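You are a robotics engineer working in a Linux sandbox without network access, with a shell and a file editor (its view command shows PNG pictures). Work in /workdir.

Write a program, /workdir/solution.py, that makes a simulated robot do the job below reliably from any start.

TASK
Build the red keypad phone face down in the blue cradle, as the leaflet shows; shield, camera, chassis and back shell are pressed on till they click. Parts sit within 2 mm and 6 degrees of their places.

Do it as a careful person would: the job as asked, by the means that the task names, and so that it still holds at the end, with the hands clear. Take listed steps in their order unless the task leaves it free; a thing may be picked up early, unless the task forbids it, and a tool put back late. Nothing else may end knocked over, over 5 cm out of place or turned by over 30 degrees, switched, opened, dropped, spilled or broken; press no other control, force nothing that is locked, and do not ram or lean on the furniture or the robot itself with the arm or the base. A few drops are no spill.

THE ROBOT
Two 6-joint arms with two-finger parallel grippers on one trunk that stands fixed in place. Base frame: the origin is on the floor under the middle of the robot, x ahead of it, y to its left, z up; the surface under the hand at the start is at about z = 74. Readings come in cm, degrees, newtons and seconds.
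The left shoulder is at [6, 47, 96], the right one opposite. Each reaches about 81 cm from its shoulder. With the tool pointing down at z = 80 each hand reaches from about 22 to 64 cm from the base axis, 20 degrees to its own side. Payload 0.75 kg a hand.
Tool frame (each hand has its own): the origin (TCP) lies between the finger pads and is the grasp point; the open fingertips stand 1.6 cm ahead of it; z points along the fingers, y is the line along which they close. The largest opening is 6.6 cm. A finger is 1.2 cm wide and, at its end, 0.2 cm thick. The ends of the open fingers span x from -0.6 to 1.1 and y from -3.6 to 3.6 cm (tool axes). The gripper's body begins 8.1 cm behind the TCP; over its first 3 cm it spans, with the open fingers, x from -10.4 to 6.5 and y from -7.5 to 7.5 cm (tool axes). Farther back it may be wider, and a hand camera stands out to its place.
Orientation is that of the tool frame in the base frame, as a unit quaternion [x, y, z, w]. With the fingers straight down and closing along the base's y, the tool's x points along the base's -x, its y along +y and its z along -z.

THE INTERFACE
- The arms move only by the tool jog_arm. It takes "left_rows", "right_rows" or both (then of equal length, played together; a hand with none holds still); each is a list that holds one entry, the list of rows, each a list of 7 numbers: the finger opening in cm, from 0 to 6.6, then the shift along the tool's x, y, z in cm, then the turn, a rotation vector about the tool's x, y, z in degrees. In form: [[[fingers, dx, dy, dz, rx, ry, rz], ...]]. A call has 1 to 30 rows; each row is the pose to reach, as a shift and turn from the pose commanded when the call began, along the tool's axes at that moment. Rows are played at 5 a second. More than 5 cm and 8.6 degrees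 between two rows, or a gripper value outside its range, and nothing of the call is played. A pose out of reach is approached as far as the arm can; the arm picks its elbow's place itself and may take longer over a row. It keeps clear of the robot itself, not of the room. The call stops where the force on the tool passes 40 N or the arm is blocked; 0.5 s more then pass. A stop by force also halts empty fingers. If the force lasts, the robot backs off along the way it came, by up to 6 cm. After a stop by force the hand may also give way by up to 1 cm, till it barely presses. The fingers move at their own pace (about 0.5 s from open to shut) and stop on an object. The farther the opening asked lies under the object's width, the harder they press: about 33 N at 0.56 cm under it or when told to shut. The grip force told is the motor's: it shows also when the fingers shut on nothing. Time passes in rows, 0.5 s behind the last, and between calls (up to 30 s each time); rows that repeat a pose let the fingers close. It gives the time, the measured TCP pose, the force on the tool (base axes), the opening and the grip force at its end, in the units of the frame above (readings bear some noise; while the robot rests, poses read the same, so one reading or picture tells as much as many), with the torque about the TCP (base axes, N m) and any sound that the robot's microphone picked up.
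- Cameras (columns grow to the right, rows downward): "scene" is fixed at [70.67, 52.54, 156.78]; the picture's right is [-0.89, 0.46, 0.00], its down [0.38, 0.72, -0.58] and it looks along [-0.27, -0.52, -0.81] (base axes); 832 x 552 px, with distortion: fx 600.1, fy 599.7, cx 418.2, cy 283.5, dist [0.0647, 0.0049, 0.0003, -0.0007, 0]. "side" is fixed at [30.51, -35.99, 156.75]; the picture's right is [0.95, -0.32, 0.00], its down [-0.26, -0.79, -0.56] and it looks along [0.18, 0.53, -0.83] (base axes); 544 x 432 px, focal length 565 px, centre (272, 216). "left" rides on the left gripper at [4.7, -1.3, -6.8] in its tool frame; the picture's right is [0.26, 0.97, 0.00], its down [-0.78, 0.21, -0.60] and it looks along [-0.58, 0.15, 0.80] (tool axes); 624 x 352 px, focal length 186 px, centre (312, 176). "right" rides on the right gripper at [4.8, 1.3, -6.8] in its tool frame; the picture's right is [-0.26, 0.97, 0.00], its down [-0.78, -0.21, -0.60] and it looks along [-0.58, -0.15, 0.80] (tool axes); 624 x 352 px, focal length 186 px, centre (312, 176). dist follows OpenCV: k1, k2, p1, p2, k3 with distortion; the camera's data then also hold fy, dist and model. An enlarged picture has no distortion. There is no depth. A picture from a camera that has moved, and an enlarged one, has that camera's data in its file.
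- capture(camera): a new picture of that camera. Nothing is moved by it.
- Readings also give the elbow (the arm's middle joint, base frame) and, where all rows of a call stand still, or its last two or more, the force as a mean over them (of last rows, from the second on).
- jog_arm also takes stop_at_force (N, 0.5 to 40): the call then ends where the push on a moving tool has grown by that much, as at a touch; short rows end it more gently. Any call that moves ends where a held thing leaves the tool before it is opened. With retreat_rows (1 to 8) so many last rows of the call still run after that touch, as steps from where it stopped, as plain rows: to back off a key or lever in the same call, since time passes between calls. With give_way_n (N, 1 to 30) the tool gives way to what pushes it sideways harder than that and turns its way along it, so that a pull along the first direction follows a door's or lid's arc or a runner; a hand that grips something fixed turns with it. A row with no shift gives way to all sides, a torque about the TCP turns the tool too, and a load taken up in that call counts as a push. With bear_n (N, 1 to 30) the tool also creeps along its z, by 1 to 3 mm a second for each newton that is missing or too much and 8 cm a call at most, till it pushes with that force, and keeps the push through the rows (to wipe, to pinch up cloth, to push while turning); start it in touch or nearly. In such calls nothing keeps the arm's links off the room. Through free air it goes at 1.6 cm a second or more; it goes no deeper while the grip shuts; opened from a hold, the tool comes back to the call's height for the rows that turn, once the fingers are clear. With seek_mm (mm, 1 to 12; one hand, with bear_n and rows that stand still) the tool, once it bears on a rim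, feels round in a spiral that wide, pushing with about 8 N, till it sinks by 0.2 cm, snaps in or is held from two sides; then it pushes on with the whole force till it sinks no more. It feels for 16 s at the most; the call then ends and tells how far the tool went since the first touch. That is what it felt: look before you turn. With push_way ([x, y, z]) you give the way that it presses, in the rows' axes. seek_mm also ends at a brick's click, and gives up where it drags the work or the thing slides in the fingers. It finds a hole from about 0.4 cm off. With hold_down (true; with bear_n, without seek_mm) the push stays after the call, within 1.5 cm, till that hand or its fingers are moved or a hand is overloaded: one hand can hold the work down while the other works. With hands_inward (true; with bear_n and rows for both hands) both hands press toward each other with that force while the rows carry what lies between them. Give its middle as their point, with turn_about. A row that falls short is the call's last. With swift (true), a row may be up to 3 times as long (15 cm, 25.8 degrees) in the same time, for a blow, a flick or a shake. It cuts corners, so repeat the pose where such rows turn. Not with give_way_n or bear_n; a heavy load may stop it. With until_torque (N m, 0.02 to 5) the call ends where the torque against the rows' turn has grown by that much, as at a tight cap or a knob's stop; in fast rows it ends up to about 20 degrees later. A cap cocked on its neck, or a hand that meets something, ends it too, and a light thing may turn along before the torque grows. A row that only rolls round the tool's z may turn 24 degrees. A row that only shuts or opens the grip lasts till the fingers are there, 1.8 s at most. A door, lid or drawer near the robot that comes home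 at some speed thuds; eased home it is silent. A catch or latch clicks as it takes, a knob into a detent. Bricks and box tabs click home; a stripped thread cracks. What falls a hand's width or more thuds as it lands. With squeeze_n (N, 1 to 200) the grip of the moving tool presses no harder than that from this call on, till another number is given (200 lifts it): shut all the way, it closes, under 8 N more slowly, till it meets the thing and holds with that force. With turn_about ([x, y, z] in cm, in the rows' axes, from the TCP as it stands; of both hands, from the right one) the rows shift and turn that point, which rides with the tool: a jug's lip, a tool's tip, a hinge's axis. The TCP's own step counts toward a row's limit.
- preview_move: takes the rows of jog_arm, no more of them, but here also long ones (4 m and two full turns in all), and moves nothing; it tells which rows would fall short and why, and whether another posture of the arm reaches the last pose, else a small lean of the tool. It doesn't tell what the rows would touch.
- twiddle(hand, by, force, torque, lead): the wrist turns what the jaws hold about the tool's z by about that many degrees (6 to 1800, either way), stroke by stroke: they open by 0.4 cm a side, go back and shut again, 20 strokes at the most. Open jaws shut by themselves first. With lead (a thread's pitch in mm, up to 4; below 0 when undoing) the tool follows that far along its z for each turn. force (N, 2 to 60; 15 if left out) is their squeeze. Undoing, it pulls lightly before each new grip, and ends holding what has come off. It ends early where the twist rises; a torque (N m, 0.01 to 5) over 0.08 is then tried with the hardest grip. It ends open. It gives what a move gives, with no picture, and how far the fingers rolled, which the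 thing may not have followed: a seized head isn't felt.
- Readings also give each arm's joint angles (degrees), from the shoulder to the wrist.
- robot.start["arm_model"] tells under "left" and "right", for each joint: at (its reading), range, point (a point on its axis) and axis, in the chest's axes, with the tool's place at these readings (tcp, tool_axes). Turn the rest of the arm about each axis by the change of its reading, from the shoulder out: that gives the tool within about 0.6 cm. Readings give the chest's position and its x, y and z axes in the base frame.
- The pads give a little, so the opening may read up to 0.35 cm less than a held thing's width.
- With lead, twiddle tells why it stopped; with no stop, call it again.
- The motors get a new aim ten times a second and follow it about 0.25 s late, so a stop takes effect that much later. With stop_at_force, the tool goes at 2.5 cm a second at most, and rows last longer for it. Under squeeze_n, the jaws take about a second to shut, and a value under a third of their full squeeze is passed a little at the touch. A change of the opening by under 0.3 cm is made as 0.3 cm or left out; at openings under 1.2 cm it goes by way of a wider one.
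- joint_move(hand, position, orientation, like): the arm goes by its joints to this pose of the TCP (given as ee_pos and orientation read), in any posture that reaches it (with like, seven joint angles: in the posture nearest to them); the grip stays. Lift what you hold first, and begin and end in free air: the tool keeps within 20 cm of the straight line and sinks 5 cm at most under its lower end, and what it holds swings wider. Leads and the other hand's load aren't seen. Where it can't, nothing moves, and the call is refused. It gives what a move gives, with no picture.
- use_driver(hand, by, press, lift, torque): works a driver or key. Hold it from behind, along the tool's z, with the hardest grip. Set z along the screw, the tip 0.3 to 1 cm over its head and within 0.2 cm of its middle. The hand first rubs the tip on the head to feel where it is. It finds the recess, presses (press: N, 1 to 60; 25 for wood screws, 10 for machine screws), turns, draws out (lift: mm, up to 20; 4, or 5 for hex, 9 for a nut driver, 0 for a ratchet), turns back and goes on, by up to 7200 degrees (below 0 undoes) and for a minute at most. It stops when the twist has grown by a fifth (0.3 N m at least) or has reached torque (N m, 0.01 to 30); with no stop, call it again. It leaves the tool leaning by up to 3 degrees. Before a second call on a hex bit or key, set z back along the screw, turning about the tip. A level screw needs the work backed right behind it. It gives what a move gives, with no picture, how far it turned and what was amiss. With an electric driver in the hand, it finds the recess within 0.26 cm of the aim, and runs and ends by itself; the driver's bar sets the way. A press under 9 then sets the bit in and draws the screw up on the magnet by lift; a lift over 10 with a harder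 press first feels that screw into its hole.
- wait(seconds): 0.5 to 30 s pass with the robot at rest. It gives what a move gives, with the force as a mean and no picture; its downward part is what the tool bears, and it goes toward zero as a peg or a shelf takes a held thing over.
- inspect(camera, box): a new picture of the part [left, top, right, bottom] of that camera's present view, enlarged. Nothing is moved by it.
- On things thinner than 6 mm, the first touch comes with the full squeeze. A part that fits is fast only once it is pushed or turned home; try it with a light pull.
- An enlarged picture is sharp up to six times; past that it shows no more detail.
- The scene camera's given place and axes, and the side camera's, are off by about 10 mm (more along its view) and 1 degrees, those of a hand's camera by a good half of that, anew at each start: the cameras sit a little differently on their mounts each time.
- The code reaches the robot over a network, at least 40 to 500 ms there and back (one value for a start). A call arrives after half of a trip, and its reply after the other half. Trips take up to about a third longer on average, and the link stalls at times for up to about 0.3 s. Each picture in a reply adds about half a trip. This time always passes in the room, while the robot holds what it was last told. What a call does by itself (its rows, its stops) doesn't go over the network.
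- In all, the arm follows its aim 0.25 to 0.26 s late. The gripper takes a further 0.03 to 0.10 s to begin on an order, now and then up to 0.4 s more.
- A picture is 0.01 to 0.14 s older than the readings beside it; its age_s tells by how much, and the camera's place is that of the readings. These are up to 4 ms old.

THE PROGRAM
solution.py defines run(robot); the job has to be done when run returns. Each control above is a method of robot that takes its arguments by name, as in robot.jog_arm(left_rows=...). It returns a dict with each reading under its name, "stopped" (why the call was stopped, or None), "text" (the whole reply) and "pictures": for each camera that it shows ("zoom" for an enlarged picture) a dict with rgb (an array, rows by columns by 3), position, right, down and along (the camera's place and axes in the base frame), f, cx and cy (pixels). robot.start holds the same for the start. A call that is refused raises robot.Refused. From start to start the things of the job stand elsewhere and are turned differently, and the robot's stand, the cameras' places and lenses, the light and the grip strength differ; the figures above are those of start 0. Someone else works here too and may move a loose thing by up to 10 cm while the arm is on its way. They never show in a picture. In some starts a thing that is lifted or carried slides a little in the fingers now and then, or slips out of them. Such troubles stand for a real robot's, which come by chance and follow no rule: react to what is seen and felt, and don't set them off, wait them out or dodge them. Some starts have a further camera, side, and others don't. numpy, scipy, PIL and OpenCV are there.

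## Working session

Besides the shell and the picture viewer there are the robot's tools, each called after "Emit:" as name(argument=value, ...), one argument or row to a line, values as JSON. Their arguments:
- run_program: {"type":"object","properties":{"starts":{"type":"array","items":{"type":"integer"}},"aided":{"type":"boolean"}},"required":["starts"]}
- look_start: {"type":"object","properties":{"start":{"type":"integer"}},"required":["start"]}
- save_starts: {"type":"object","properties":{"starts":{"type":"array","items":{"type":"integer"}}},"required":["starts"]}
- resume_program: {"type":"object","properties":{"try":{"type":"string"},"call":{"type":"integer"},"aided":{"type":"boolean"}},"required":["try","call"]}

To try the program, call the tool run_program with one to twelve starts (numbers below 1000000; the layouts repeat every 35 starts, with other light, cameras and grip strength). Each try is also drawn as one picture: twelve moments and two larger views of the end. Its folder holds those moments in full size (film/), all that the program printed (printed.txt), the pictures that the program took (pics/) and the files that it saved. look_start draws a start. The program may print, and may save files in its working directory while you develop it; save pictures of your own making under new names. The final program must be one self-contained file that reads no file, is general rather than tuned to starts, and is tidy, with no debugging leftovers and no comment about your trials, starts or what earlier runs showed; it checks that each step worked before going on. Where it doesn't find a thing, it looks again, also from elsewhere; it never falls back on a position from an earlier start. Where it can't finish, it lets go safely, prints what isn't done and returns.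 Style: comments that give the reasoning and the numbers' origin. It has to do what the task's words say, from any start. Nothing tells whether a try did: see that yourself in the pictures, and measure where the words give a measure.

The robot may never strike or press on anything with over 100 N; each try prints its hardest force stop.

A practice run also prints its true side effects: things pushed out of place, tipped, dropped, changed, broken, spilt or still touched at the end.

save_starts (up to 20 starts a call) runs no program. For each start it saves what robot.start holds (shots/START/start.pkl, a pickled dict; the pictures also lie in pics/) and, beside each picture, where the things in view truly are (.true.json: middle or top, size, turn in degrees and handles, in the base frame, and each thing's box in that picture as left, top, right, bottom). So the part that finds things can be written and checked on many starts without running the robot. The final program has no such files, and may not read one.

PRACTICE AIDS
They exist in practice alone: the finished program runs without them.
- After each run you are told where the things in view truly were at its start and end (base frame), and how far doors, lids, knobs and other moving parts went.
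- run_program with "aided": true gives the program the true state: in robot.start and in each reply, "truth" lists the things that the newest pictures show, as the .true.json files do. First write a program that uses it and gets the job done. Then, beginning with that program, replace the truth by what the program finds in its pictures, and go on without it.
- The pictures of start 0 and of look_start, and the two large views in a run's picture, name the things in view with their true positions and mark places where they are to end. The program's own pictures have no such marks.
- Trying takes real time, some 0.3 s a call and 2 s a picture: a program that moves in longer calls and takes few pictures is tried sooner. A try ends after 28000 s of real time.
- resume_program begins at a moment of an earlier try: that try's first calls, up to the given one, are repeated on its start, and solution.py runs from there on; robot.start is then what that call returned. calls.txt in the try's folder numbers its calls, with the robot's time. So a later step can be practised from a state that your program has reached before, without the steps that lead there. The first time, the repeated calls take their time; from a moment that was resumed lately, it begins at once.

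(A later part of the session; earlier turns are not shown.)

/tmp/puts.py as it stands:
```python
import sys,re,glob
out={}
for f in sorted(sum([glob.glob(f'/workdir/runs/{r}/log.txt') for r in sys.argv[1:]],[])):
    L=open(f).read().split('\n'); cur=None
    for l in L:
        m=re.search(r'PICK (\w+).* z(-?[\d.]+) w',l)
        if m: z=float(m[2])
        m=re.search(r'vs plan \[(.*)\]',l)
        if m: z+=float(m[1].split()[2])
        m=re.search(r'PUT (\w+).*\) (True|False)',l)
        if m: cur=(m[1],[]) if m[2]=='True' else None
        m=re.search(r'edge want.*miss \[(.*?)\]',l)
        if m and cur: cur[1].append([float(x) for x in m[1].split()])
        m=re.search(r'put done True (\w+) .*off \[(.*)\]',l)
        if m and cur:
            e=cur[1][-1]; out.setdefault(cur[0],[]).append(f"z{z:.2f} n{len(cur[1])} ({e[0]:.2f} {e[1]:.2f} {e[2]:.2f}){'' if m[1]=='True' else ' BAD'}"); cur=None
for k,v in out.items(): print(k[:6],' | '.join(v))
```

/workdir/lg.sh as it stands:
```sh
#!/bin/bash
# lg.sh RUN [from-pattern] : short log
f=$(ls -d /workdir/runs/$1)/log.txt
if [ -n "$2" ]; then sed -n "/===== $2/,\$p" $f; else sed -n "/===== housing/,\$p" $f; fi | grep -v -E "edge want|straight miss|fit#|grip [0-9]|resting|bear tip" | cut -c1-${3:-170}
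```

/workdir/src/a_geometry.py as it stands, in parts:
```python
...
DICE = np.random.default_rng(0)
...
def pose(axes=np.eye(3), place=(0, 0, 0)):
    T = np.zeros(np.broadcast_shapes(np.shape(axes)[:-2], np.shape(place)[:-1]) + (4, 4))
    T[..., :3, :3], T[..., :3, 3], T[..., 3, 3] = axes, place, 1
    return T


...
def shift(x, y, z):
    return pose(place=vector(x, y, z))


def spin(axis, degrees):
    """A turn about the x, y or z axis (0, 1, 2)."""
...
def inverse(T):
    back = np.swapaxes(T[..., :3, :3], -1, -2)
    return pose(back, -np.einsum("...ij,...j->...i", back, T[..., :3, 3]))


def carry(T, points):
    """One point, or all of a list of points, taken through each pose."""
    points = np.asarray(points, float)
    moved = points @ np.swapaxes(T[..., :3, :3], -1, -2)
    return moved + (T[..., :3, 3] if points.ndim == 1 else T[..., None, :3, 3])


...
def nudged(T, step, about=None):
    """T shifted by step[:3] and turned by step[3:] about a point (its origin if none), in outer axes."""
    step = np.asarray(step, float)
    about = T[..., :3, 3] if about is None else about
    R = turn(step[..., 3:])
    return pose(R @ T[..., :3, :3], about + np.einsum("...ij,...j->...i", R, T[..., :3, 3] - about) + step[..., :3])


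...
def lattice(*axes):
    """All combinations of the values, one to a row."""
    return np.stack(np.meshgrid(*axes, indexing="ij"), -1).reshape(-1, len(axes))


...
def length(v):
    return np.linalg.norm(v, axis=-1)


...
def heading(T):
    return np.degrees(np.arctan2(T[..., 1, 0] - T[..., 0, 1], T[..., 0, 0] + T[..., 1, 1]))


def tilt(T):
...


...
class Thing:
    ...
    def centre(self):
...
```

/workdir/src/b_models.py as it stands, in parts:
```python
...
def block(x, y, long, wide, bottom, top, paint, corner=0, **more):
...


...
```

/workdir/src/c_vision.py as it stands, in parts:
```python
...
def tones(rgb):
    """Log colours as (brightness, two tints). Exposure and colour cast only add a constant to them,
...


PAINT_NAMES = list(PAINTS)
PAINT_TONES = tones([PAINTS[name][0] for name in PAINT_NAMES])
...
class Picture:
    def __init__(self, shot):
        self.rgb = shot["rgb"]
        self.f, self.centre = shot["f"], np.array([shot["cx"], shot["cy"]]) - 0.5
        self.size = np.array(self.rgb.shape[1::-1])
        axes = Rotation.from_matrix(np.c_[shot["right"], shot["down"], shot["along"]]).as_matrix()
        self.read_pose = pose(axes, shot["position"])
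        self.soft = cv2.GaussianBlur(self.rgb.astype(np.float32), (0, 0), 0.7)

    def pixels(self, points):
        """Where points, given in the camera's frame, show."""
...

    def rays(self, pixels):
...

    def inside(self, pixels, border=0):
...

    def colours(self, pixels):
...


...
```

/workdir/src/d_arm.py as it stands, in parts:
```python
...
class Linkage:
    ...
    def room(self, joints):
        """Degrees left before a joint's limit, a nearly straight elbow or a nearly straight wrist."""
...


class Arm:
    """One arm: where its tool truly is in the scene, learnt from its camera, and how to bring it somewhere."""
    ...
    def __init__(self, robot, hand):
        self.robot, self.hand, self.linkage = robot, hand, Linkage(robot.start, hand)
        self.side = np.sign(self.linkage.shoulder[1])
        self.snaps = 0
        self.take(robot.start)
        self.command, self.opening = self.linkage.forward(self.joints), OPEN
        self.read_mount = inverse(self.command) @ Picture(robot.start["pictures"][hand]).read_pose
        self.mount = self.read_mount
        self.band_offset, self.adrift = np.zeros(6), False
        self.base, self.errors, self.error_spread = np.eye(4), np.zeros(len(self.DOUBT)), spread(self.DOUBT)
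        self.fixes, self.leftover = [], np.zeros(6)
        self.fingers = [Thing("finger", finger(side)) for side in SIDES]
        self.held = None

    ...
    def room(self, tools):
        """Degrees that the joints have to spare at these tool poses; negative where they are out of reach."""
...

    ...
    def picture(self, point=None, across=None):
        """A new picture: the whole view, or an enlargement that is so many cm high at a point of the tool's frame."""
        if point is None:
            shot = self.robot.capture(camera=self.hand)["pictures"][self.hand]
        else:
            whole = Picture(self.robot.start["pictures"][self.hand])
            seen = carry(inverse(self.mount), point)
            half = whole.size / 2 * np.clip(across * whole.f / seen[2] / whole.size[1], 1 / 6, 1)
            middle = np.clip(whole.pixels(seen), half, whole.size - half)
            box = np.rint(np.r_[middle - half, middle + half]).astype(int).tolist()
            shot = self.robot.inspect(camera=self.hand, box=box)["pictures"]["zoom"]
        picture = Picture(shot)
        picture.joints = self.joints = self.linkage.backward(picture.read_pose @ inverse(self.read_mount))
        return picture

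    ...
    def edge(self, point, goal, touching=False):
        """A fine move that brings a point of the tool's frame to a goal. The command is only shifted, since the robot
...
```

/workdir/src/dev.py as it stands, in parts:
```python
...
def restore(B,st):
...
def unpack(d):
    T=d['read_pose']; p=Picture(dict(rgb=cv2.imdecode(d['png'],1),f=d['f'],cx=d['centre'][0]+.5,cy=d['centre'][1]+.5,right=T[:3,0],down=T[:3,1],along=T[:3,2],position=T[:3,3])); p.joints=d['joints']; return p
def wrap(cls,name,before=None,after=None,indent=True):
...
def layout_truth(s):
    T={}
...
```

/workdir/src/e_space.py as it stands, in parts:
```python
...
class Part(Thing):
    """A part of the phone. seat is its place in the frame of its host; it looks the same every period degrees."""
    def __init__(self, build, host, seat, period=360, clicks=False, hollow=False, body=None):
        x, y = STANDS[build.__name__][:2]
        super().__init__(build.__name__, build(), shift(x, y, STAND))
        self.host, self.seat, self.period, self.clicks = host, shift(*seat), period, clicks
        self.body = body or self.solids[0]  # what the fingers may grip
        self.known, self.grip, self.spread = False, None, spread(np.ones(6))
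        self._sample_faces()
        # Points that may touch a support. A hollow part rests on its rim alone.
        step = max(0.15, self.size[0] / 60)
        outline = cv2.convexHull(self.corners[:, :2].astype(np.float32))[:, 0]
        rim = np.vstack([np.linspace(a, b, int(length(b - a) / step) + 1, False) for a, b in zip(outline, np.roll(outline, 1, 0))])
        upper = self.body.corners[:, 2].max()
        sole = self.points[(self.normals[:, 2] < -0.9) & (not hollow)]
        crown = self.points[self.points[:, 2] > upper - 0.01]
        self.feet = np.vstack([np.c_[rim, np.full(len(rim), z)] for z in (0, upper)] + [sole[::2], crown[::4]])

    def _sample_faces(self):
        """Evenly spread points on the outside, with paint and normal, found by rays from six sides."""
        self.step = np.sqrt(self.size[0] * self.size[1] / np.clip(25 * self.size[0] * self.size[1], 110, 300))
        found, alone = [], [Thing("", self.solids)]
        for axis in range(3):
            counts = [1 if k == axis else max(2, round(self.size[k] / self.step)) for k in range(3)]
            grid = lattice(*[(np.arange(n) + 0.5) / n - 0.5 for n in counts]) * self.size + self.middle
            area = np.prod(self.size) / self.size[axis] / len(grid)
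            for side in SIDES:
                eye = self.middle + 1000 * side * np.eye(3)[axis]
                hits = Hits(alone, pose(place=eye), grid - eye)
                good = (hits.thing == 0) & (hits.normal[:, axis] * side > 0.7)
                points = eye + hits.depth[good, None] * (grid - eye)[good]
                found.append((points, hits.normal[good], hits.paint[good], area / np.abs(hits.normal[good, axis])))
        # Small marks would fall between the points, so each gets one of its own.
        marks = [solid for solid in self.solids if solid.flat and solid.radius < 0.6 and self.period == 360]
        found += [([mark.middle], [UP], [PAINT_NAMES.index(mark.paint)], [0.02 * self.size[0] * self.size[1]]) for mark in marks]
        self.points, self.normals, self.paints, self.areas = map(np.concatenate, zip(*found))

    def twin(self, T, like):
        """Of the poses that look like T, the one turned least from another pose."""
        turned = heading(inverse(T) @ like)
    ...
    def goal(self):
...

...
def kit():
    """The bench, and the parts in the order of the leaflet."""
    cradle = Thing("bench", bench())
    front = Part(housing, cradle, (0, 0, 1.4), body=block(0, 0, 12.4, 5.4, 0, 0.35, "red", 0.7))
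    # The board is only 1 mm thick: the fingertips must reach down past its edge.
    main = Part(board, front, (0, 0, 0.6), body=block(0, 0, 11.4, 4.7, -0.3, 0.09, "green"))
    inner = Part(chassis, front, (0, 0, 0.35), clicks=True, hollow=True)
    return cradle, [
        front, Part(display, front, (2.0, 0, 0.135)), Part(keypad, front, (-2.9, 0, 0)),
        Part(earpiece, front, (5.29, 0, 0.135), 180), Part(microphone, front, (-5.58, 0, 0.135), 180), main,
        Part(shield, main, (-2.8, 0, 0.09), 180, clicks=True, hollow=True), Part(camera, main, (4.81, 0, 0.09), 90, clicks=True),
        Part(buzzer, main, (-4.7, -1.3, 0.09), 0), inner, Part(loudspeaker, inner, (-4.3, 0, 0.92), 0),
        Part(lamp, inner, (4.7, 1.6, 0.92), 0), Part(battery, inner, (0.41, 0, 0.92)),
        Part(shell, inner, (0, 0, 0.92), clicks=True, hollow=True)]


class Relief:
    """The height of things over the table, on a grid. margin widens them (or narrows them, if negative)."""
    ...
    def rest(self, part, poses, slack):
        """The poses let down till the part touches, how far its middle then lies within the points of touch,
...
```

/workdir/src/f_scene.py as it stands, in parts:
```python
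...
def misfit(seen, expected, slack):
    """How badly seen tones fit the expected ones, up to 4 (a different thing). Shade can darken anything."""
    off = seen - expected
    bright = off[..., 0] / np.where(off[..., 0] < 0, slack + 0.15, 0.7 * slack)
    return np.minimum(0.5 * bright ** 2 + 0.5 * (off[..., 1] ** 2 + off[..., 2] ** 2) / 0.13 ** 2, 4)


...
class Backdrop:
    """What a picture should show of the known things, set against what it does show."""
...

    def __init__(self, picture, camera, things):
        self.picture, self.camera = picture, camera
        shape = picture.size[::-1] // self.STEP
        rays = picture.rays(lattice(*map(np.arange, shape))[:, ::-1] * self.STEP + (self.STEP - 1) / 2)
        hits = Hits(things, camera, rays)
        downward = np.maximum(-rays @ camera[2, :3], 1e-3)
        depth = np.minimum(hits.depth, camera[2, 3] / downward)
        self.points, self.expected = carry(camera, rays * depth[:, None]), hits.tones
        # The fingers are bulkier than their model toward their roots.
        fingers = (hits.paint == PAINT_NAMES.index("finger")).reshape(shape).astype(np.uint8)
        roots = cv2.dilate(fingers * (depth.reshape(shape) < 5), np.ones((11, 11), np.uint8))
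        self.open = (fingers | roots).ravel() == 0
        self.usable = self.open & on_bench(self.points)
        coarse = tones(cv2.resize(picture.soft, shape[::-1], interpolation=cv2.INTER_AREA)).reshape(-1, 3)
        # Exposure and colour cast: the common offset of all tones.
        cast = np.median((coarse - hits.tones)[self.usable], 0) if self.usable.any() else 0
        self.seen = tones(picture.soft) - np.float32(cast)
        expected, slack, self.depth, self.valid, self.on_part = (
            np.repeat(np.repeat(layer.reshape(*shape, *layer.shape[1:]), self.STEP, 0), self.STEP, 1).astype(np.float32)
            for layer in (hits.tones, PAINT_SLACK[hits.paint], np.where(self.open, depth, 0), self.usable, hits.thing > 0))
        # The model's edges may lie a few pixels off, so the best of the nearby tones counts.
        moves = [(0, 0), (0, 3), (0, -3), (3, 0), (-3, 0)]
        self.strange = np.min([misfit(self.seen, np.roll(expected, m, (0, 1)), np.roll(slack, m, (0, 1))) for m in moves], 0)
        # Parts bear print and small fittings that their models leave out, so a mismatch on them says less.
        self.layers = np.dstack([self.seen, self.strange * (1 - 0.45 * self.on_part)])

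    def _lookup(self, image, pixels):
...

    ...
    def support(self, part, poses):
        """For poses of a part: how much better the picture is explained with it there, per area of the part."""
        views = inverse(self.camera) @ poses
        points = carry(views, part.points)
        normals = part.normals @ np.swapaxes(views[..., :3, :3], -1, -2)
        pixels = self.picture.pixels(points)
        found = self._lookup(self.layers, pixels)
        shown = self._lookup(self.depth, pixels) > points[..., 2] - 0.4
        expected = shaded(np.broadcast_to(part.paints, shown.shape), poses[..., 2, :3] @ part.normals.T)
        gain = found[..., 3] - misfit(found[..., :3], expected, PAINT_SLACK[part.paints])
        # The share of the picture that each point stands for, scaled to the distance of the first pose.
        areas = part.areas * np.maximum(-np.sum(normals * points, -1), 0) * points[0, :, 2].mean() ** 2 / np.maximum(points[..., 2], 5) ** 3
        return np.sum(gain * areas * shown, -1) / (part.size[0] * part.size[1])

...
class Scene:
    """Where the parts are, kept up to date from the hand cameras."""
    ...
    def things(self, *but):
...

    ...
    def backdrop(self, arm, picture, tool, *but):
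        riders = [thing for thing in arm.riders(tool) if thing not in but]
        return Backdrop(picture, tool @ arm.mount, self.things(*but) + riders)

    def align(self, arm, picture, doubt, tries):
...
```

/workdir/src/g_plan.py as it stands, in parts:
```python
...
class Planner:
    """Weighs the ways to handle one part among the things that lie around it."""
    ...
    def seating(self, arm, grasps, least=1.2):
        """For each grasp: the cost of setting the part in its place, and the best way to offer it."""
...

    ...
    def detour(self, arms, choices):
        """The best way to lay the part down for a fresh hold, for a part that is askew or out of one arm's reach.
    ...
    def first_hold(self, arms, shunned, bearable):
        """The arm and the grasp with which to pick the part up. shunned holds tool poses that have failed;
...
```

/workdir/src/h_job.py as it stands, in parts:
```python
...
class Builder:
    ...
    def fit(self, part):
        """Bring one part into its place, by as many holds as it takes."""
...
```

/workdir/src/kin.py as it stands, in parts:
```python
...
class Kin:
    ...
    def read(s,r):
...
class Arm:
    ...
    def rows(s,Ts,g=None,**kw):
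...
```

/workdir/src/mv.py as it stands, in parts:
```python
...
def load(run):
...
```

```bash
cd /workdir && cat > src/offl.py <<'EOF'
# offline helpers: rebuild a Builder from a saved look
import sys,glob,pickle,os; sys.path.insert(0,'/workdir/src')
import dev
from h_job import *
class R:
    Refused=Exception
    def __init__(s,run): s.start=pickle.load(open(f'/workdir/runs/{run}/start.pkl','rb'))
_B={}
def builder(run):
    if run not in _B: _B[run]=Builder(R(run))
    return _B[run]
def at_state(run,n):
    B=builder(run); dev.restore(B,pickle.load(open(f'/workdir/runs/{run}/state_{n}.pkl','rb'))); return B
def at_look(run,n):
    f=n if isinstance(n,str) else glob.glob(f'/workdir/runs/{run}/look/{n:03}*.pkl')[0]
    d=pickle.load(open(f,'rb')); B=builder(run); dev.restore(B,d['state'])
    return B,next(a for a in B.arms if a.hand==d['hand']),[dev.unpack(p) for p in d['pics']],d
def part(B,n): return next(p for p in B.scene.parts if p.name==n)
EOF
cat > /tmp/col.py <<'EOF'
from offl import *
import random
random.seed(0); rows=[]; sup=[]
for run in sys.argv[1:]:
    fs=[f for f in sorted(glob.glob(f'/workdir/runs/{run}/look/*.pkl')) if not f.endswith('r.pkl')]
    for f in random.sample(fs,45):
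        B,arm,pics,d=at_look(run,f); S=B.scene
        if len(pics)<2: continue
        tool=S.fit(arm,pics,d['tool'],d['doubt']); pic=pics[-1]; cam=tool@arm.mount
        for p in S.parts:
            if S.shares.get(p,0)<.62 or p.grip is not None or not pic.inside(pic.pixels(carry(inverse(cam),p.centre())),60): continue
            if any(q.known and q is not p and length((q.centre()-p.centre())[:2])<6 and q.centre()[2]>p.centre()[2] and abs(q.centre()[1])<3 for q in S.parts): continue
            bd=S.backdrop(arm,pic,tool,p); sup.append((run,p.name,float(bd.support(p,p.pose[None])[0])))
            pts=carry(inverse(cam)@p.pose,p.points); px=pic.pixels(pts); ok=pic.inside(px,3)&(p.normals[:,2]>.9)&(bd._lookup(bd.depth,px[None])[0]>pts[:,2]-.4)
            seen=bd._lookup(bd.layers,px[None])[0][:,:3]
            for k in np.unique(p.paints[ok]):
                w=ok&(p.paints==k)
                if w.sum()>8: rows.append((run,p.name,PAINT_NAMES[k],np.median(seen[w],0)-PAINT_TONES[k]))
pickle.dump((rows,sup),open('/tmp/col.pkl','wb'))
for key in sorted({(r[2],r[1]) for r in rows}):
    v=np.array([r[3] for r in rows if (r[2],r[1])==key])
    if len(v)>3: print(key,len(v),'tint',PAINT_TONES[PAINT_NAMES.index(key[0])][1:],'mean',v.mean(0),'sd',v.std(0),'max',np.abs(v).max(0))
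for n in sorted({s[1] for s in sup}): print(n,np.percentile([s[2] for s in sup if s[1]==n],[0,10,50,90]))
EOF
cd src && time python3 /dev/stdin $(cd ../runs; ls -d 026* 022*) < /tmp/col.py
```

```text
Traceback (most recent call last):
ModuleNotFoundError: No module named 'offl'

real	0m0.029s
user	0m0.025s
sys	0m0.004s
```

```bash
cd /workdir && time PYTHONPATH=src python3 /tmp/col.py $(cd runs; ls -d 026* 022*)
```

```text
Traceback (most recent call last):
  File "/tmp/col.py", line 1, in <module>
    from offl import *
  File "/workdir/src/offl.py", line 3, in <module>
    import dev
  File "/workdir/src/dev.py", line 5, in <module>
    import h_job,f_scene,d_arm,g_plan
  File "/workdir/src/h_job.py", line 1, in <module>
    from g_plan import *
  File "/workdir/src/g_plan.py", line 1, in <module>
    from f_scene import *
  File "/workdir/src/f_scene.py", line 1, in <module>
    from e_space import *
  File "/workdir/src/e_space.py", line 1, in <module>
    from a_geometry import *
  File "/workdir/src/a_geometry.py", line 1, in <module>
    import cv2
ModuleNotFoundError: No module named 'cv2'

real	0m0.041s
user	0m0.036s
sys	0m0.004s
```

```bash
cd /workdir && printf '#!/bin/bash\nPYTHONPATH=$PYTHONPATH:/workdir/src OPENBLAS_NUM_THREADS=1 exec python3 "$@"\n' > py && chmod +x py; time ./py /tmp/col.py $(cd runs; ls -d 026* 022*)
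```

```text
('azure', 'microphone') 19 tint [-1.37 -0.01] mean [-0.03  0.08 -0.03] sd [0.03 0.05 0.02] max [0.08 0.18 0.06]
('black', 'camera') 10 tint [0. 0.] mean [ 0.03 -0.01  0.01] sd [0.1  0.03 0.01] max [0.26 0.06 0.03]
('black', 'earpiece') 23 tint [0. 0.] mean [ 0.11 -0.01  0.  ] sd [0.16 0.03 0.01] max [0.48 0.06 0.03]
('black', 'loudspeaker') 9 tint [0. 0.] mean [0.06 0.01 0.  ] sd [0.1  0.02 0.01] max [0.26 0.06 0.01]
('brass', 'buzzer') 11 tint [1.38 0.41] mean [ 0.09 -0.09 -0.04] sd [0.16 0.13 0.05] max [0.3  0.47 0.2 ]
('chip', 'battery') 10 tint [-0.02  0.01] mean [0.04 0.13 0.01] sd [0.1 0.4 0.1] max [0.25 1.   0.26]
('chip', 'board') 5 tint [-0.02  0.01] mean [-0.12  0.03  0.  ] sd [0.08 0.01 0.01] max [0.24 0.05 0.02]
('chip', 'buzzer') 10 tint [-0.02  0.01] mean [ 0.    0.05 -0.01] sd [0.19 0.03 0.01] max [0.3  0.1  0.02]
('glass', 'housing') 17 tint [-0.34  0.05] mean [ 0.01 -0.23 -0.02] sd [0.35 0.44 0.06] max [0.58 0.94 0.12]
('gold', 'earpiece') 23 tint [1.44 0.41] mean [-0.33 -0.65 -0.2 ] sd [0.36 0.58 0.16] max [1.02 1.47 0.43]
('gold', 'microphone') 19 tint [1.44 0.41] mean [-0.09 -0.06 -0.01] sd [0.23 0.09 0.02] max [0.71 0.42 0.07]
('green', 'board') 8 tint [-0.14  0.61] mean [ 0.02 -0.06  0.  ] sd [0.15 0.03 0.02] max [0.29 0.11 0.04]
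('key', 'keypad') 14 tint [-0.02  0.01] mean [-0.03 -0.05  0.  ] sd [0.04 0.09 0.01] max [0.11 0.27 0.02]
('label', 'battery') 11 tint [0.04 0.01] mean [-0.17 -0.14 -0.02] sd [0.1  0.3  0.07] max [0.46 1.07 0.24]
('label', 'display') 11 tint [0.04 0.01] mean [ 0.04 -0.1   0.01] sd [0.09 0.14 0.01] max [0.25 0.31 0.03]
('lens', 'camera') 10 tint [-0.11 -0.06] mean [-0.06 -0.1  -0.02] sd [0.34 0.2  0.08] max [0.55 0.48 0.15]
('orange', 'display') 11 tint [2.29 0.9 ] mean [ 0.12 -0.24 -0.06] sd [0.19 0.45 0.21] max [0.72 1.51 0.61]
('red', 'housing') 19 tint [ 1.27 -0.6 ] mean [ 0.02 -0.16  0.04] sd [0.15 0.23 0.06] max [0.34 0.66 0.14]
('red', 'shell') 16 tint [ 1.27 -0.6 ] mean [ 0.22 -0.13  0.21] sd [0.19 0.51 0.29] max [0.68 1.52 0.62]
('steel', 'board') 8 tint [0.07 0.03] mean [ 0.06 -0.01  0.01] sd [0.18 0.02 0.01] max [0.37 0.05 0.02]
('steel', 'camera') 10 tint [0.07 0.03] mean [ 0.07 -0.07 -0.03] sd [0.23 0.04 0.02] max [0.44 0.15 0.05]
('steel', 'display') 11 tint [0.07 0.03] mean [-0.05 -0.13 -0.02] sd [0.13 0.16 0.02] max [0.24 0.35 0.04]
('steel', 'earpiece') 23 tint [0.07 0.03] mean [-0.39 -0.05 -0.03] sd [0.53 0.05 0.02] max [1.28 0.12 0.06]
('steel', 'loudspeaker') 9 tint [0.07 0.03] mean [-0.04 -0.03 -0.02] sd [0.13 0.04 0.02] max [0.29 0.12 0.05]
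('steel', 'shield') 17 tint [0.07 0.03] mean [ 0.05  0.01 -0.01] sd [0.17 0.06 0.02] max [0.51 0.14 0.04]
('white', 'keypad') 14 tint [0.08 0.02] mean [-0.1  -0.03  0.01] sd [0.06 0.09 0.  ] max [0.22 0.26 0.02]
('white', 'lamp') 6 tint [0.08 0.02] mean [-0.09  0.   -0.02] sd [0.02 0.01 0.  ] max [0.12 0.02 0.02]
('yellow', 'battery') 11 tint [1.89 0.84] mean [ 0.1  -0.27 -0.13] sd [0.07 0.3  0.09] max [0.26 1.03 0.28]
('yellow', 'lamp') 6 tint [1.89 0.84] mean [-0.11  0.41  0.25] sd [0.07 0.22 0.13] max [0.2  0.7  0.42]
battery [-0.03  1.25  2.2   3.06]
board [0.35 0.86 2.53 3.11]
buzzer [0.01 0.89 2.31 2.66]
camera [1.45 2.44 3.33 3.62]
chassis [2.83 2.86 2.96 3.1 ]
display [-2.02 -1.98  2.39  3.88]
earpiece [1.43 2.17 3.24 3.63]
housing [-0.35 -0.31  0.36  1.81]
keypad [-1.32  0.82  5.06  5.39]
lamp [2.38 2.41 2.79 3.22]
loudspeaker [2.02 2.16 2.87 3.09]
microphone [1.72 2.82 3.74 4.06]
shell [-1.73 -1.37  3.03  4.09]
shield [1.66 1.75 3.58 4.23]
real	0m39.090s
user	0m38.630s
sys	0m0.190s
```

```bash
cd /workdir && cat > /tmp/cast.py <<'EOF'
from offl import *
import random
random.seed(0)
for run in sys.argv[1:]:
    fs=[f for f in sorted(glob.glob(f'/workdir/runs/{run}/look/*.pkl')) if not f.endswith('r.pkl')]; C={'left':[],'right':[]}; Z=[]
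    for f in random.sample(fs,30):
        B,arm,pics,d=at_look(run,f); S=B.scene
        bd=S.backdrop(arm,pics[0],d['out']); C[d['hand']].append((tones(pics[0].soft)-bd.seen)[0,0])
        if len(pics)>1:
            z=pics[1]; px=lattice(np.arange(20,600,20.),np.arange(20,340,20.)); q=pics[0].pixels(z.rays(px))
            Z.append(np.median(tones(z.colours(px[None]))[0]-tones(pics[0].colours(q[None]))[0],0))
    print(run,*[(h,len(v),np.mean(v,0),np.std(v,0)) for h,v in C.items() if v],'zoom-whole',np.mean(Z,0),np.std(Z,0))
EOF
./py /tmp/cast.py $(cd runs; ls -d 026* 022*) | sed 's/array//g; s/, dtype=float32//g'
```

```text
022_start0 ('left', 22, ([-0.22,  0.13,  0.02]), ([0.07, 0.01, 0.  ])) ('right', 8, ([-0.14,  0.14,  0.03]), ([0.04, 0.01, 0.  ])) zoom-whole [-0.04  0.    0.  ] [0.07 0.   0.  ]
022_start9 ('left', 23, ([0.17, 0.04, 0.04]), ([0.08, 0.01, 0.  ])) ('right', 7, ([ 0.1 , -0.04,  0.  ]), ([0.04, 0.01, 0.  ])) zoom-whole [-0.06 -0.    0.  ] [0.11 0.   0.  ]
026_start10 ('left', 21, ([-0.21, -0.01, -0.02]), ([0.05, 0.01, 0.  ])) ('right', 9, ([ 0.19, -0.  , -0.02]), ([0.03, 0.  , 0.  ])) zoom-whole [0.01 0.   0.  ] [0.06 0.01 0.  ]
026_start11 ('left', 22, ([-0.11,  0.03, -0.03]), ([0.06, 0.01, 0.  ])) ('right', 8, ([-0.17,  0.06, -0.03]), ([0.08, 0.  , 0.  ])) zoom-whole [ 0.05 -0.    0.  ] [0.09 0.01 0.  ]
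026_start2 ('left', 27, ([-0.12, -0.15,  0.01]), ([0.06, 0.01, 0.  ])) ('right', 3, ([-0.15, -0.05, -0.  ]), ([0.04, 0.  , 0.  ])) zoom-whole [ 0.03 -0.    0.  ] [0.08 0.01 0.  ]
026_start23 ('left', 18, ([-0.04, -0.19,  0.04]), ([0.08, 0.01, 0.  ])) ('right', 12, ([-0.17, -0.03,  0.02]), ([0.04, 0.  , 0.  ])) zoom-whole [0.01 0.   0.  ] [0.05 0.   0.  ]
026_start35 ('left', 21, ([ 0.03, -0.07,  0.03]), ([0.07, 0.01, 0.  ])) ('right', 9, ([-0.11, -0.01, -0.  ]), ([0.06, 0.  , 0.  ])) zoom-whole [0.02 0.   0.  ] [0.07 0.   0.  ]
026_start4 ('left', 27, ([-0.01,  0.02, -0.01]), ([0.07, 0.01, 0.  ])) ('right', 3, ([ 0.01, -0.03, -0.01]), ([0.01, 0.01, 0.  ])) zoom-whole [0.03 0.   0.  ] [0.07 0.01 0.  ]
```

```bash
cd /workdir && python3 - <<'EOF'
p='src/f_scene.py'; s=open(p).read()
s=s.replace('''    def __init__(self, picture, camera, things):
        self.picture, self.camera = picture, camera
        shape''','''    def __init__(self, picture, camera, things, cast):
        self.picture, self.camera = picture, camera
        shape''')
s=s.replace('''        # Exposure and colour cast: the common offset of all tones.
        cast = np.median((coarse - hits.tones)[self.usable], 0) if self.usable.any() else 0
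        self.seen = tones(picture.soft) - np.float32(cast)
''','''        # Exposure and colour cast are the common offset of all tones. An enlargement shows too little to tell it.
        self.cast = np.median((coarse - hits.tones)[self.usable], 0) if picture.whole and self.usable.any() else cast
        self.seen = tones(picture.soft) - np.float32(self.cast)
''')
s=s.replace('''        return Backdrop(picture, tool @ arm.mount, self.things(*but) + riders)
''','''        backdrop = Backdrop(picture, tool @ arm.mount, self.things(*but) + riders, arm.cast)
        arm.cast = backdrop.cast
        return backdrop
''')
open(p,'w').write(s)
p='src/d_arm.py'; s=open(p).read()
s=s.replace("        self.mount = self.read_mount\n","        self.mount, self.cast = self.read_mount, np.zeros(3)\n")
s=s.replace('''        picture = Picture(shot)
''','''        picture = Picture(shot, point is None)
''')
open(p,'w').write(s)
p='src/c_vision.py'; s=open(p).read()
s=s.replace('''    def __init__(self, shot):
        self.rgb = shot["rgb"]''','''    def __init__(self, shot, whole=True):
        self.rgb, self.whole = shot["rgb"], whole''')
open(p,'w').write(s)
p='src/dev.py'; s=open(p).read()
s=s.replace("position=T[:3,3])); p.joints","position=T[:3,3]),d['f']<200); p.joints")
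open(p,'w').write(s)
s=open('/tmp/col.py').read()
s=s.replace("pic=pics[-1]; cam","S.backdrop(arm,pics[0],tool); pic=pics[-1]; cam").replace("if len(v)>3:","if len(v)>3 and length(PAINT_TONES[PAINT_NAMES.index(key[0])][1:])>.3:")
open('/tmp/col.py','w').write(s)
EOF
./py /tmp/col.py $(cd runs; ls -d 026* 022*)
```

```text
('azure', 'microphone') 19 tint [-1.37 -0.01] mean [-0.1   0.08 -0.03] sd [0.11 0.05 0.02] max [0.37 0.17 0.07]
('brass', 'buzzer') 11 tint [1.38 0.41] mean [ 0.   -0.09 -0.04] sd [0.18 0.13 0.05] max [0.26 0.47 0.2 ]
('glass', 'housing') 17 tint [-0.34  0.05] mean [-0.16 -0.17 -0.04] sd [0.31 0.38 0.06] max [0.62 0.75 0.12]
('gold', 'earpiece') 23 tint [1.44 0.41] mean [-0.45 -0.65 -0.2 ] sd [0.43 0.57 0.16] max [1.22 1.47 0.43]
('gold', 'microphone') 19 tint [1.44 0.41] mean [-0.16 -0.05 -0.01] sd [0.28 0.1  0.02] max [0.68 0.42 0.07]
('green', 'board') 8 tint [-0.14  0.61] mean [-0.18 -0.04  0.01] sd [0.08 0.03 0.03] max [0.34 0.1  0.06]
('orange', 'display') 11 tint [2.29 0.9 ] mean [-0.02 -0.13 -0.06] sd [0.19 0.41 0.22] max [0.54 1.23 0.63]
('red', 'housing') 19 tint [ 1.27 -0.6 ] mean [-0.15 -0.1   0.03] sd [0.11 0.14 0.05] max [0.41 0.34 0.1 ]
('red', 'shell') 16 tint [ 1.27 -0.6 ] mean [-0.02  0.08 -0.02] sd [0.08 0.05 0.03] max [0.23 0.22 0.1 ]
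('yellow', 'battery') 11 tint [1.89 0.84] mean [ 0.01 -0.15 -0.1 ] sd [0.15 0.17 0.09] max [0.25 0.52 0.28]
('yellow', 'lamp') 6 tint [1.89 0.84] mean [-0.12  0.41  0.26] sd [0.04 0.22 0.13] max [0.19 0.69 0.41]
battery [1.61 1.64 2.29 2.99]
board [0.32 1.04 2.59 3.16]
buzzer [0.01 0.96 2.39 2.66]
camera [1.42 1.93 3.37 3.76]
chassis [2.71 2.86 3.48 3.56]
display [2.29 2.54 2.8  3.87]
earpiece [1.27 2.26 3.27 3.83]
housing [-0.28 -0.04  0.46  1.93]
keypad [4.8  4.99 5.1  5.34]
lamp [2.38 2.42 2.76 3.16]
loudspeaker [2.21 2.25 2.87 3.1 ]
microphone [1.29 2.76 3.72 3.96]
shell [0.29 0.89 3.33 4.17]
shield [1.83 2.17 3.7  4.29]
```

```bash
cd /workdir && python3 - <<'EOF'
p='src/e_space.py'; s=open(p).read()
s=s.replace('''    # The board is only 1 mm thick: the fingertips must reach down past its edge.
    main = Part(board, front, (0, 0, 0.6), body=block(0, 0, 11.4, 4.7, -0.3, 0.09, "green"))''','''    # The board is too thin to be pinched off a flat top, so it is taken by its card holder.
    main = Part(board, front, (0, 0, 0.6), body=block(0.71, 0, 2.63, 1.82, 0.15, 0.44, "steel"))''')
s=s.replace("        upper = self.body.corners[:, 2].max()\n","        upper = self.solids[0].corners[:, 2].max()\n")
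s=s.replace("        self.points, self.normals, self.paints, self.areas = map(np.concatenate, zip(*found))\n","""        self.points, self.normals, self.paints, self.areas = map(np.concatenate, zip(*found))
        self.areas *= self.paints != PAINT_NAMES.index("glass")
        self.area = self.areas[self.normals[:, 2] > 0.7].sum()
""")
open(p,'w').write(s)
p='src/f_scene.py'; s=open(p).read()
s=s.replace("return np.sum(gain * areas * shown, -1) / (part.size[0] * part.size[1])","return np.sum(gain * areas * shown, -1) / part.area")
s=s.replace('''    return np.minimum(0.5 * bright ** 2 + 0.5 * (off[..., 1] ** 2 + off[..., 2] ** 2) / 0.13 ** 2, 4)''','''    # Glare and the camera's tone curve change the strength of a tint more than its hue.
    power = expected[..., 1] ** 2 + expected[..., 2] ** 2
    paler = (off[..., 1] * expected[..., 1] + off[..., 2] * expected[..., 2]) ** 2 / (power + 1.2)
    return np.minimum(0.5 * bright ** 2 + 0.5 * (off[..., 1] ** 2 + off[..., 2] ** 2 - paler) / 0.13 ** 2, 4)''')
open(p,'w').write(s)
EOF
./py /tmp/col.py $(cd runs; ls -d 026* 022*) | tail -14
cat > src/simplan.py <<'EOF'
# kinematic test of the planner: parts dropped along their way, handled till seated
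from offl import *
import json,time
def setup(s):
    class R: start=pickle.load(open(f'/workdir/shots/{s}/start.pkl','rb'))
    T,o=dev.layout_truth(s); S=Scene(); arms=[Arm(R,h) for h in ('left','right')]
    for a in arms: a.base=shift(*o); a.errors[6:12]=DICE.normal(0,3,6)
    for p in S.parts:
        p.known=True
        if p.name in T: t=T[p.name]; p.pose=shift(*(np.r_[t['centre'][:2],t['foot_top_z'][0]]-o))@spin(2,t['yaw']+90)
    return S,arms,o
def settle(p,T,rel):
    T=rel.rest(p,T[None],.03)[0][0]
    for k in range(60):
        a=min(6,20/p.size[0])*(1 if k<35 else .25); st=DICE.normal(0,1,(60,6))*[.015,.015,0,a,a,a/5]; st[0]=0
        C=rel.rest(p,nudged(T,st,carry(T,p.middle)),.03)[0]; T=C[np.argmin(carry(C,p.middle)[:,2]+.3*length(st[:,:2]))]
    return T
def kind(T):
    t=tilt(T); return 'up' if t<4 else 'down' if t>176 else 'side' if abs(t-90)<4 else f'lean{t:.0f}'
def desc(P,arm,T,g):
    t=T@g; return f"{arm.hand[0]}{180-tilt(t):.0f}/{float(arm.room(t)):.0f}"
def handle(S,arms,p,most=7):
    txt=''; rel=Relief(S.things(p))
    for n in range(most):
        P=Planner(S,p)
        try: arm,g=P.first_hold(arms,[],9+4*n)
        except Trouble as e: return None,txt+' NOHOLD'
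        c,seat=P.seating(arm,g[None]); txt+=' '+desc(P,arm,p.pose,g)
        if c[0]<12+4*n: return n+1,txt+f' seat{c[0]:.0f}'
        c,_,_,pl=P.detour(arms,[(arm,g[None],np.zeros(1))])
        if pl is None: return None,txt+' NOPUT'
        p.pose=settle(p,pl,rel); txt+=f'>{kind(p.pose)}({p.pose[0,3]:.0f},{p.pose[1,3]:.0f})'
    return None,txt+' LONG'
if __name__=='__main__':
    mode,seed,N=sys.argv[1],int(sys.argv[2]),int(sys.argv[3]); rng=np.random.default_rng(seed); stats=[]; t0=time.time()
    for it in range(N):
        s=int(rng.integers(35)); S,arms,o=setup(s); k=int(rng.integers(14))
        if mode=='small': k=int(rng.choice([3,4,6,7,8,10,11]))
        if mode=='big': k=int(rng.choice([0,1,2,5,9,12,13]))
        for q in S.parts[:k]: q.pose=q.goal()
        p=S.parts[k]; a=rng.random(); xy=(1-a)*p.pose[:2,3]+a*p.goal()[:2,3]+rng.normal(0,.8,2)
        if mode!='plain':
            att=spin(0,rng.choice([0,90,180],p=[.3,.35,.35]))@spin(2,90*rng.integers(4)) if p.size[0]<3 else np.eye(4)
            yaw=rng.uniform(0,360) if p.size[0]<3 else heading(p.pose)+rng.normal(0,15)
            p.pose=settle(p,shift(*xy,0)@spin(2,yaw)@att@shift(*-p.middle),Relief(S.things(p)))
        start=p.pose; c=p.centre(); n,txt=handle(S,arms,p); stats.append(n)
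        if n is None or n>(4 if mode=='small' else 2): print(it,s,o[:2],p.name,kind(start),c.round(1),f'h{heading(start):.0f}',txt)
        if n is None: pickle.dump((s,k,start,[a.errors for a in arms]),open(f'/tmp/fail_{mode}{seed}_{it}.pkl','wb'))
    print({n:stats.count(n) for n in set(stats)},f'{time.time()-t0:.0f}s')
EOF
(./py src/simplan.py small 1 40 > /tmp/o1 2>&1 &) ; ./py src/simplan.py big 1 60; sleep 100; cat /tmp/o1
```

```text
battery [2.07 2.07 3.13 3.44]
board [0.31 0.94 2.45 2.91]
buzzer [0.2  1.73 3.57 4.1 ]
camera [1.42 1.88 3.32 3.74]
chassis [2.54 2.69 3.28 3.31]
display [2.2  2.62 2.99 3.94]
earpiece [1.47 2.28 3.45 3.82]
housing [-0.07  0.55  1.03  2.82]
keypad [3.65 3.82 3.89 4.1 ]
lamp [3.24 3.25 3.8  4.27]
loudspeaker [2.82 2.88 3.71 4.06]
microphone [1.48 3.33 3.99 4.21]
shell [0.85 0.88 3.26 3.91]
shield [1.83 2.16 3.49 4.21]
{1: 56, 2: 4} 28s
```

```bash
cd /workdir && sleep 20; cat /tmp/o1; ps aux | grep simplan | head -3; sed -i 's/print(it,s,o\[:2\]/print(it,s,o[:2]/; s/,txt)$/,txt,flush=True)/' src/simplan.py
```

```text
agent     5654  0.0  0.0   4320  2652 ?        S    12:26   0:00 grep simplan
```

```bash
cd /workdir && for i in $(seq 50); do pgrep -f simplan.py >/dev/null || break; sleep 10; done; cat /tmp/o1
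```

```text
1 8 [46.5  7. ] buzzer side [ -1.7 -11.    1. ] h112  r6/14>side(-7,-11) r6/16>side(5,-24) r6/18>side(-9,-11) r6/23>side(-6,-13) r6/19>side(-8,-10) r6/15>side(-2,-18) r6/15>side(2,-24) LONG
3 2 [46.5 12. ] camera lean125 [ 2.6 -2.   2.6] h-168  l2/10>lean124(-8,11) l10/37>lean125(-2,-14) r6/9>lean124(-9,-19) r10/19>lean125(-9,-17) r6/19>lean125(-3,-19) r6/15>lean125(-8,-17) r6/19>lean124(-9,-18) LONG
4 25 [46.5 12. ] shield down [-2.3 -7.4  0.6] h-161  l6/10>down(2,8) l6/24>down(4,11) l6/22>down(5,10) l6/16>down(8,9) l6/14>down(-6,9) l6/31>down(-5,9) l14/25>down(1,9) LONG
5 27 [46.5  7. ] shield lean169 [-3.6 -5.7  0.4] h69  r18/3>down(5,-10) r26/7>down(4,-9) l34/6>down(2,-11) r10/9>down(-3,-17) r6/14>down(-3,-17) r10/21>down(-3,-18) r6/24>down(-3,-16) LONG
6 7 [51.5  2. ] loudspeaker down [-2.7  4.2  1.6] h0  l10/8>down(0,23) l10/12>down(-1,24) l6/21>down(-3,20) l6/20>down(0,24) l6/17>down(2,23) l10/22>down(-2,22) l6/17>down(-9,21) LONG
9 8 [46.5  7. ] shield lean165 [-4.7 -9.2  1. ] h23  l31/10>down(-7,11) l6/30>down(-3,17) l6/28>down(-8,11) l10/15>down(-7,11) l6/29>down(3,11) l6/18>down(-8,10) l6/27>down(-6,9) LONG
11 15 [46.5  7. ] lamp down [3.1 3.9 1.7] h0  l30/18>side(-5,9) l2/27>side(-8,14) l2/27>side(5,24) l2/23>side(-5,23) l2/23>side(1,9) l2/21>side(7,19) l2/20>side(6,11) LONG
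12 30 [51.5 -3. ] shield lean156 [-4.1 -2.3  2.3] h103  r23/20>down(-3,-17) r6/21>down(-1,-15) r6/15>down(-2,-14) r6/17>down(-2,-12) r6/19>down(-3,-16) r6/20>down(-3,-11) r10/19>down(-3,-16) LONG
17 20 [51.5 -3. ] microphone side [-6.7 -4.9  0.6] h-48  NOHOLD
18 5 [51.5  7. ] earpiece side [-1.3 10.6  1.3] h-10  l10/14>side(-4,23) l18/25>side(-2,23) l18/16>side(-5,9) l42/11>up(-7,9) l18/12 seat4
19 30 [51.5 -3. ] microphone down [-6.6 -4.3  1.6] h0  r14/16>down(-9,-20) r6/25>down(-2,-13) r6/15>down(-7,-21) r6/27>down(-8,-20) r6/26>down(-3,-18) r6/21>down(-3,-15) r6/13>down(-7,-16) LONG
20 19 [51.5  7. ] earpiece down [-0.9 16.6  0.6] h0  l6/21>down(-7,10) l6/30>down(-6,11) l10/21>down(-4,10) l10/26>down(-9,23) l6/28>down(2,11) l6/11>down(-5,10) l6/27>down(-9,23) LONG
22 28 [46.5  7. ] lamp down [-2.4 14.1  0.7] h0  l6/25>down(3,9) l6/12>down(-4,22) l26/26>side(-7,10) l13/23>side(2,20) l11/26>side(3,9) l11/19>side(-9,-9) r8/22>side(-8,-18) LONG
23 34 [46.5  2. ] earpiece side [2.5 4.1 2.3] h159  l14/9>side(-2,23) l10/32>side(-2,15) l10/27>side(1,9) l10/18>side(-5,10) l22/27>side(-9,-10) r10/29>side(-6,-13) l42/14>up(-8,9) LONG
24 33 [51.5  2. ] earpiece down [2.8 4.9 0.2] h65  NOHOLD
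25 24 [46.5  7. ] earpiece down [1.8 9.4 1.3] h0  l6/14>down(-9,-7) l6/14>down(-3,23) l10/31>down(0,24) l6/29>down(1,11) l10/17>down(-6,9) l10/28>down(1,24) l6/29>down(-9,-9) LONG
26 25 [46.5 12. ] camera down [  0.6 -23.4   0.9] h0  r6/17>down(2,-24) r14/18>down(-9,-17) l26/16>lean134(-6,10) l10/23>lean134(2,-10) r38/12>lean134(-3,-17) r14/8>lean133(-2,-13) l14/11>lean134(2,-9) LONG
28 34 [46.5  2. ] loudspeaker down [ 2.4 20.9  1.3] h0  l10/23>down(-2,14) l6/19>down(-9,14) r38/6>side(-6,9) l39/13 NOPUT
31 12 [51.5  2. ] camera lean134 [  3.6 -21.1   2.3] h-131  r14/5>lean134(-6,-13) r22/18>lean134(-3,-16) r14/17>lean133(-8,-17) r22/27>lean134(-7,-16) r10/20>side(-9,-17) r22/22>lean134(-9,-18) r18/26>lean134(-9,-16) LONG
33 11 [46.5  7. ] lamp down [4.7 2.2 3.1] h0  l34/10>side(4,18) l11/24>side(-1,14) l11/19>side(2,24) l11/29>side(1,18) l27/10>up(2,20) l10/29 seat0
{None: 18, 1: 14, 2: 6, 5: 1, 6: 1} 156s
```

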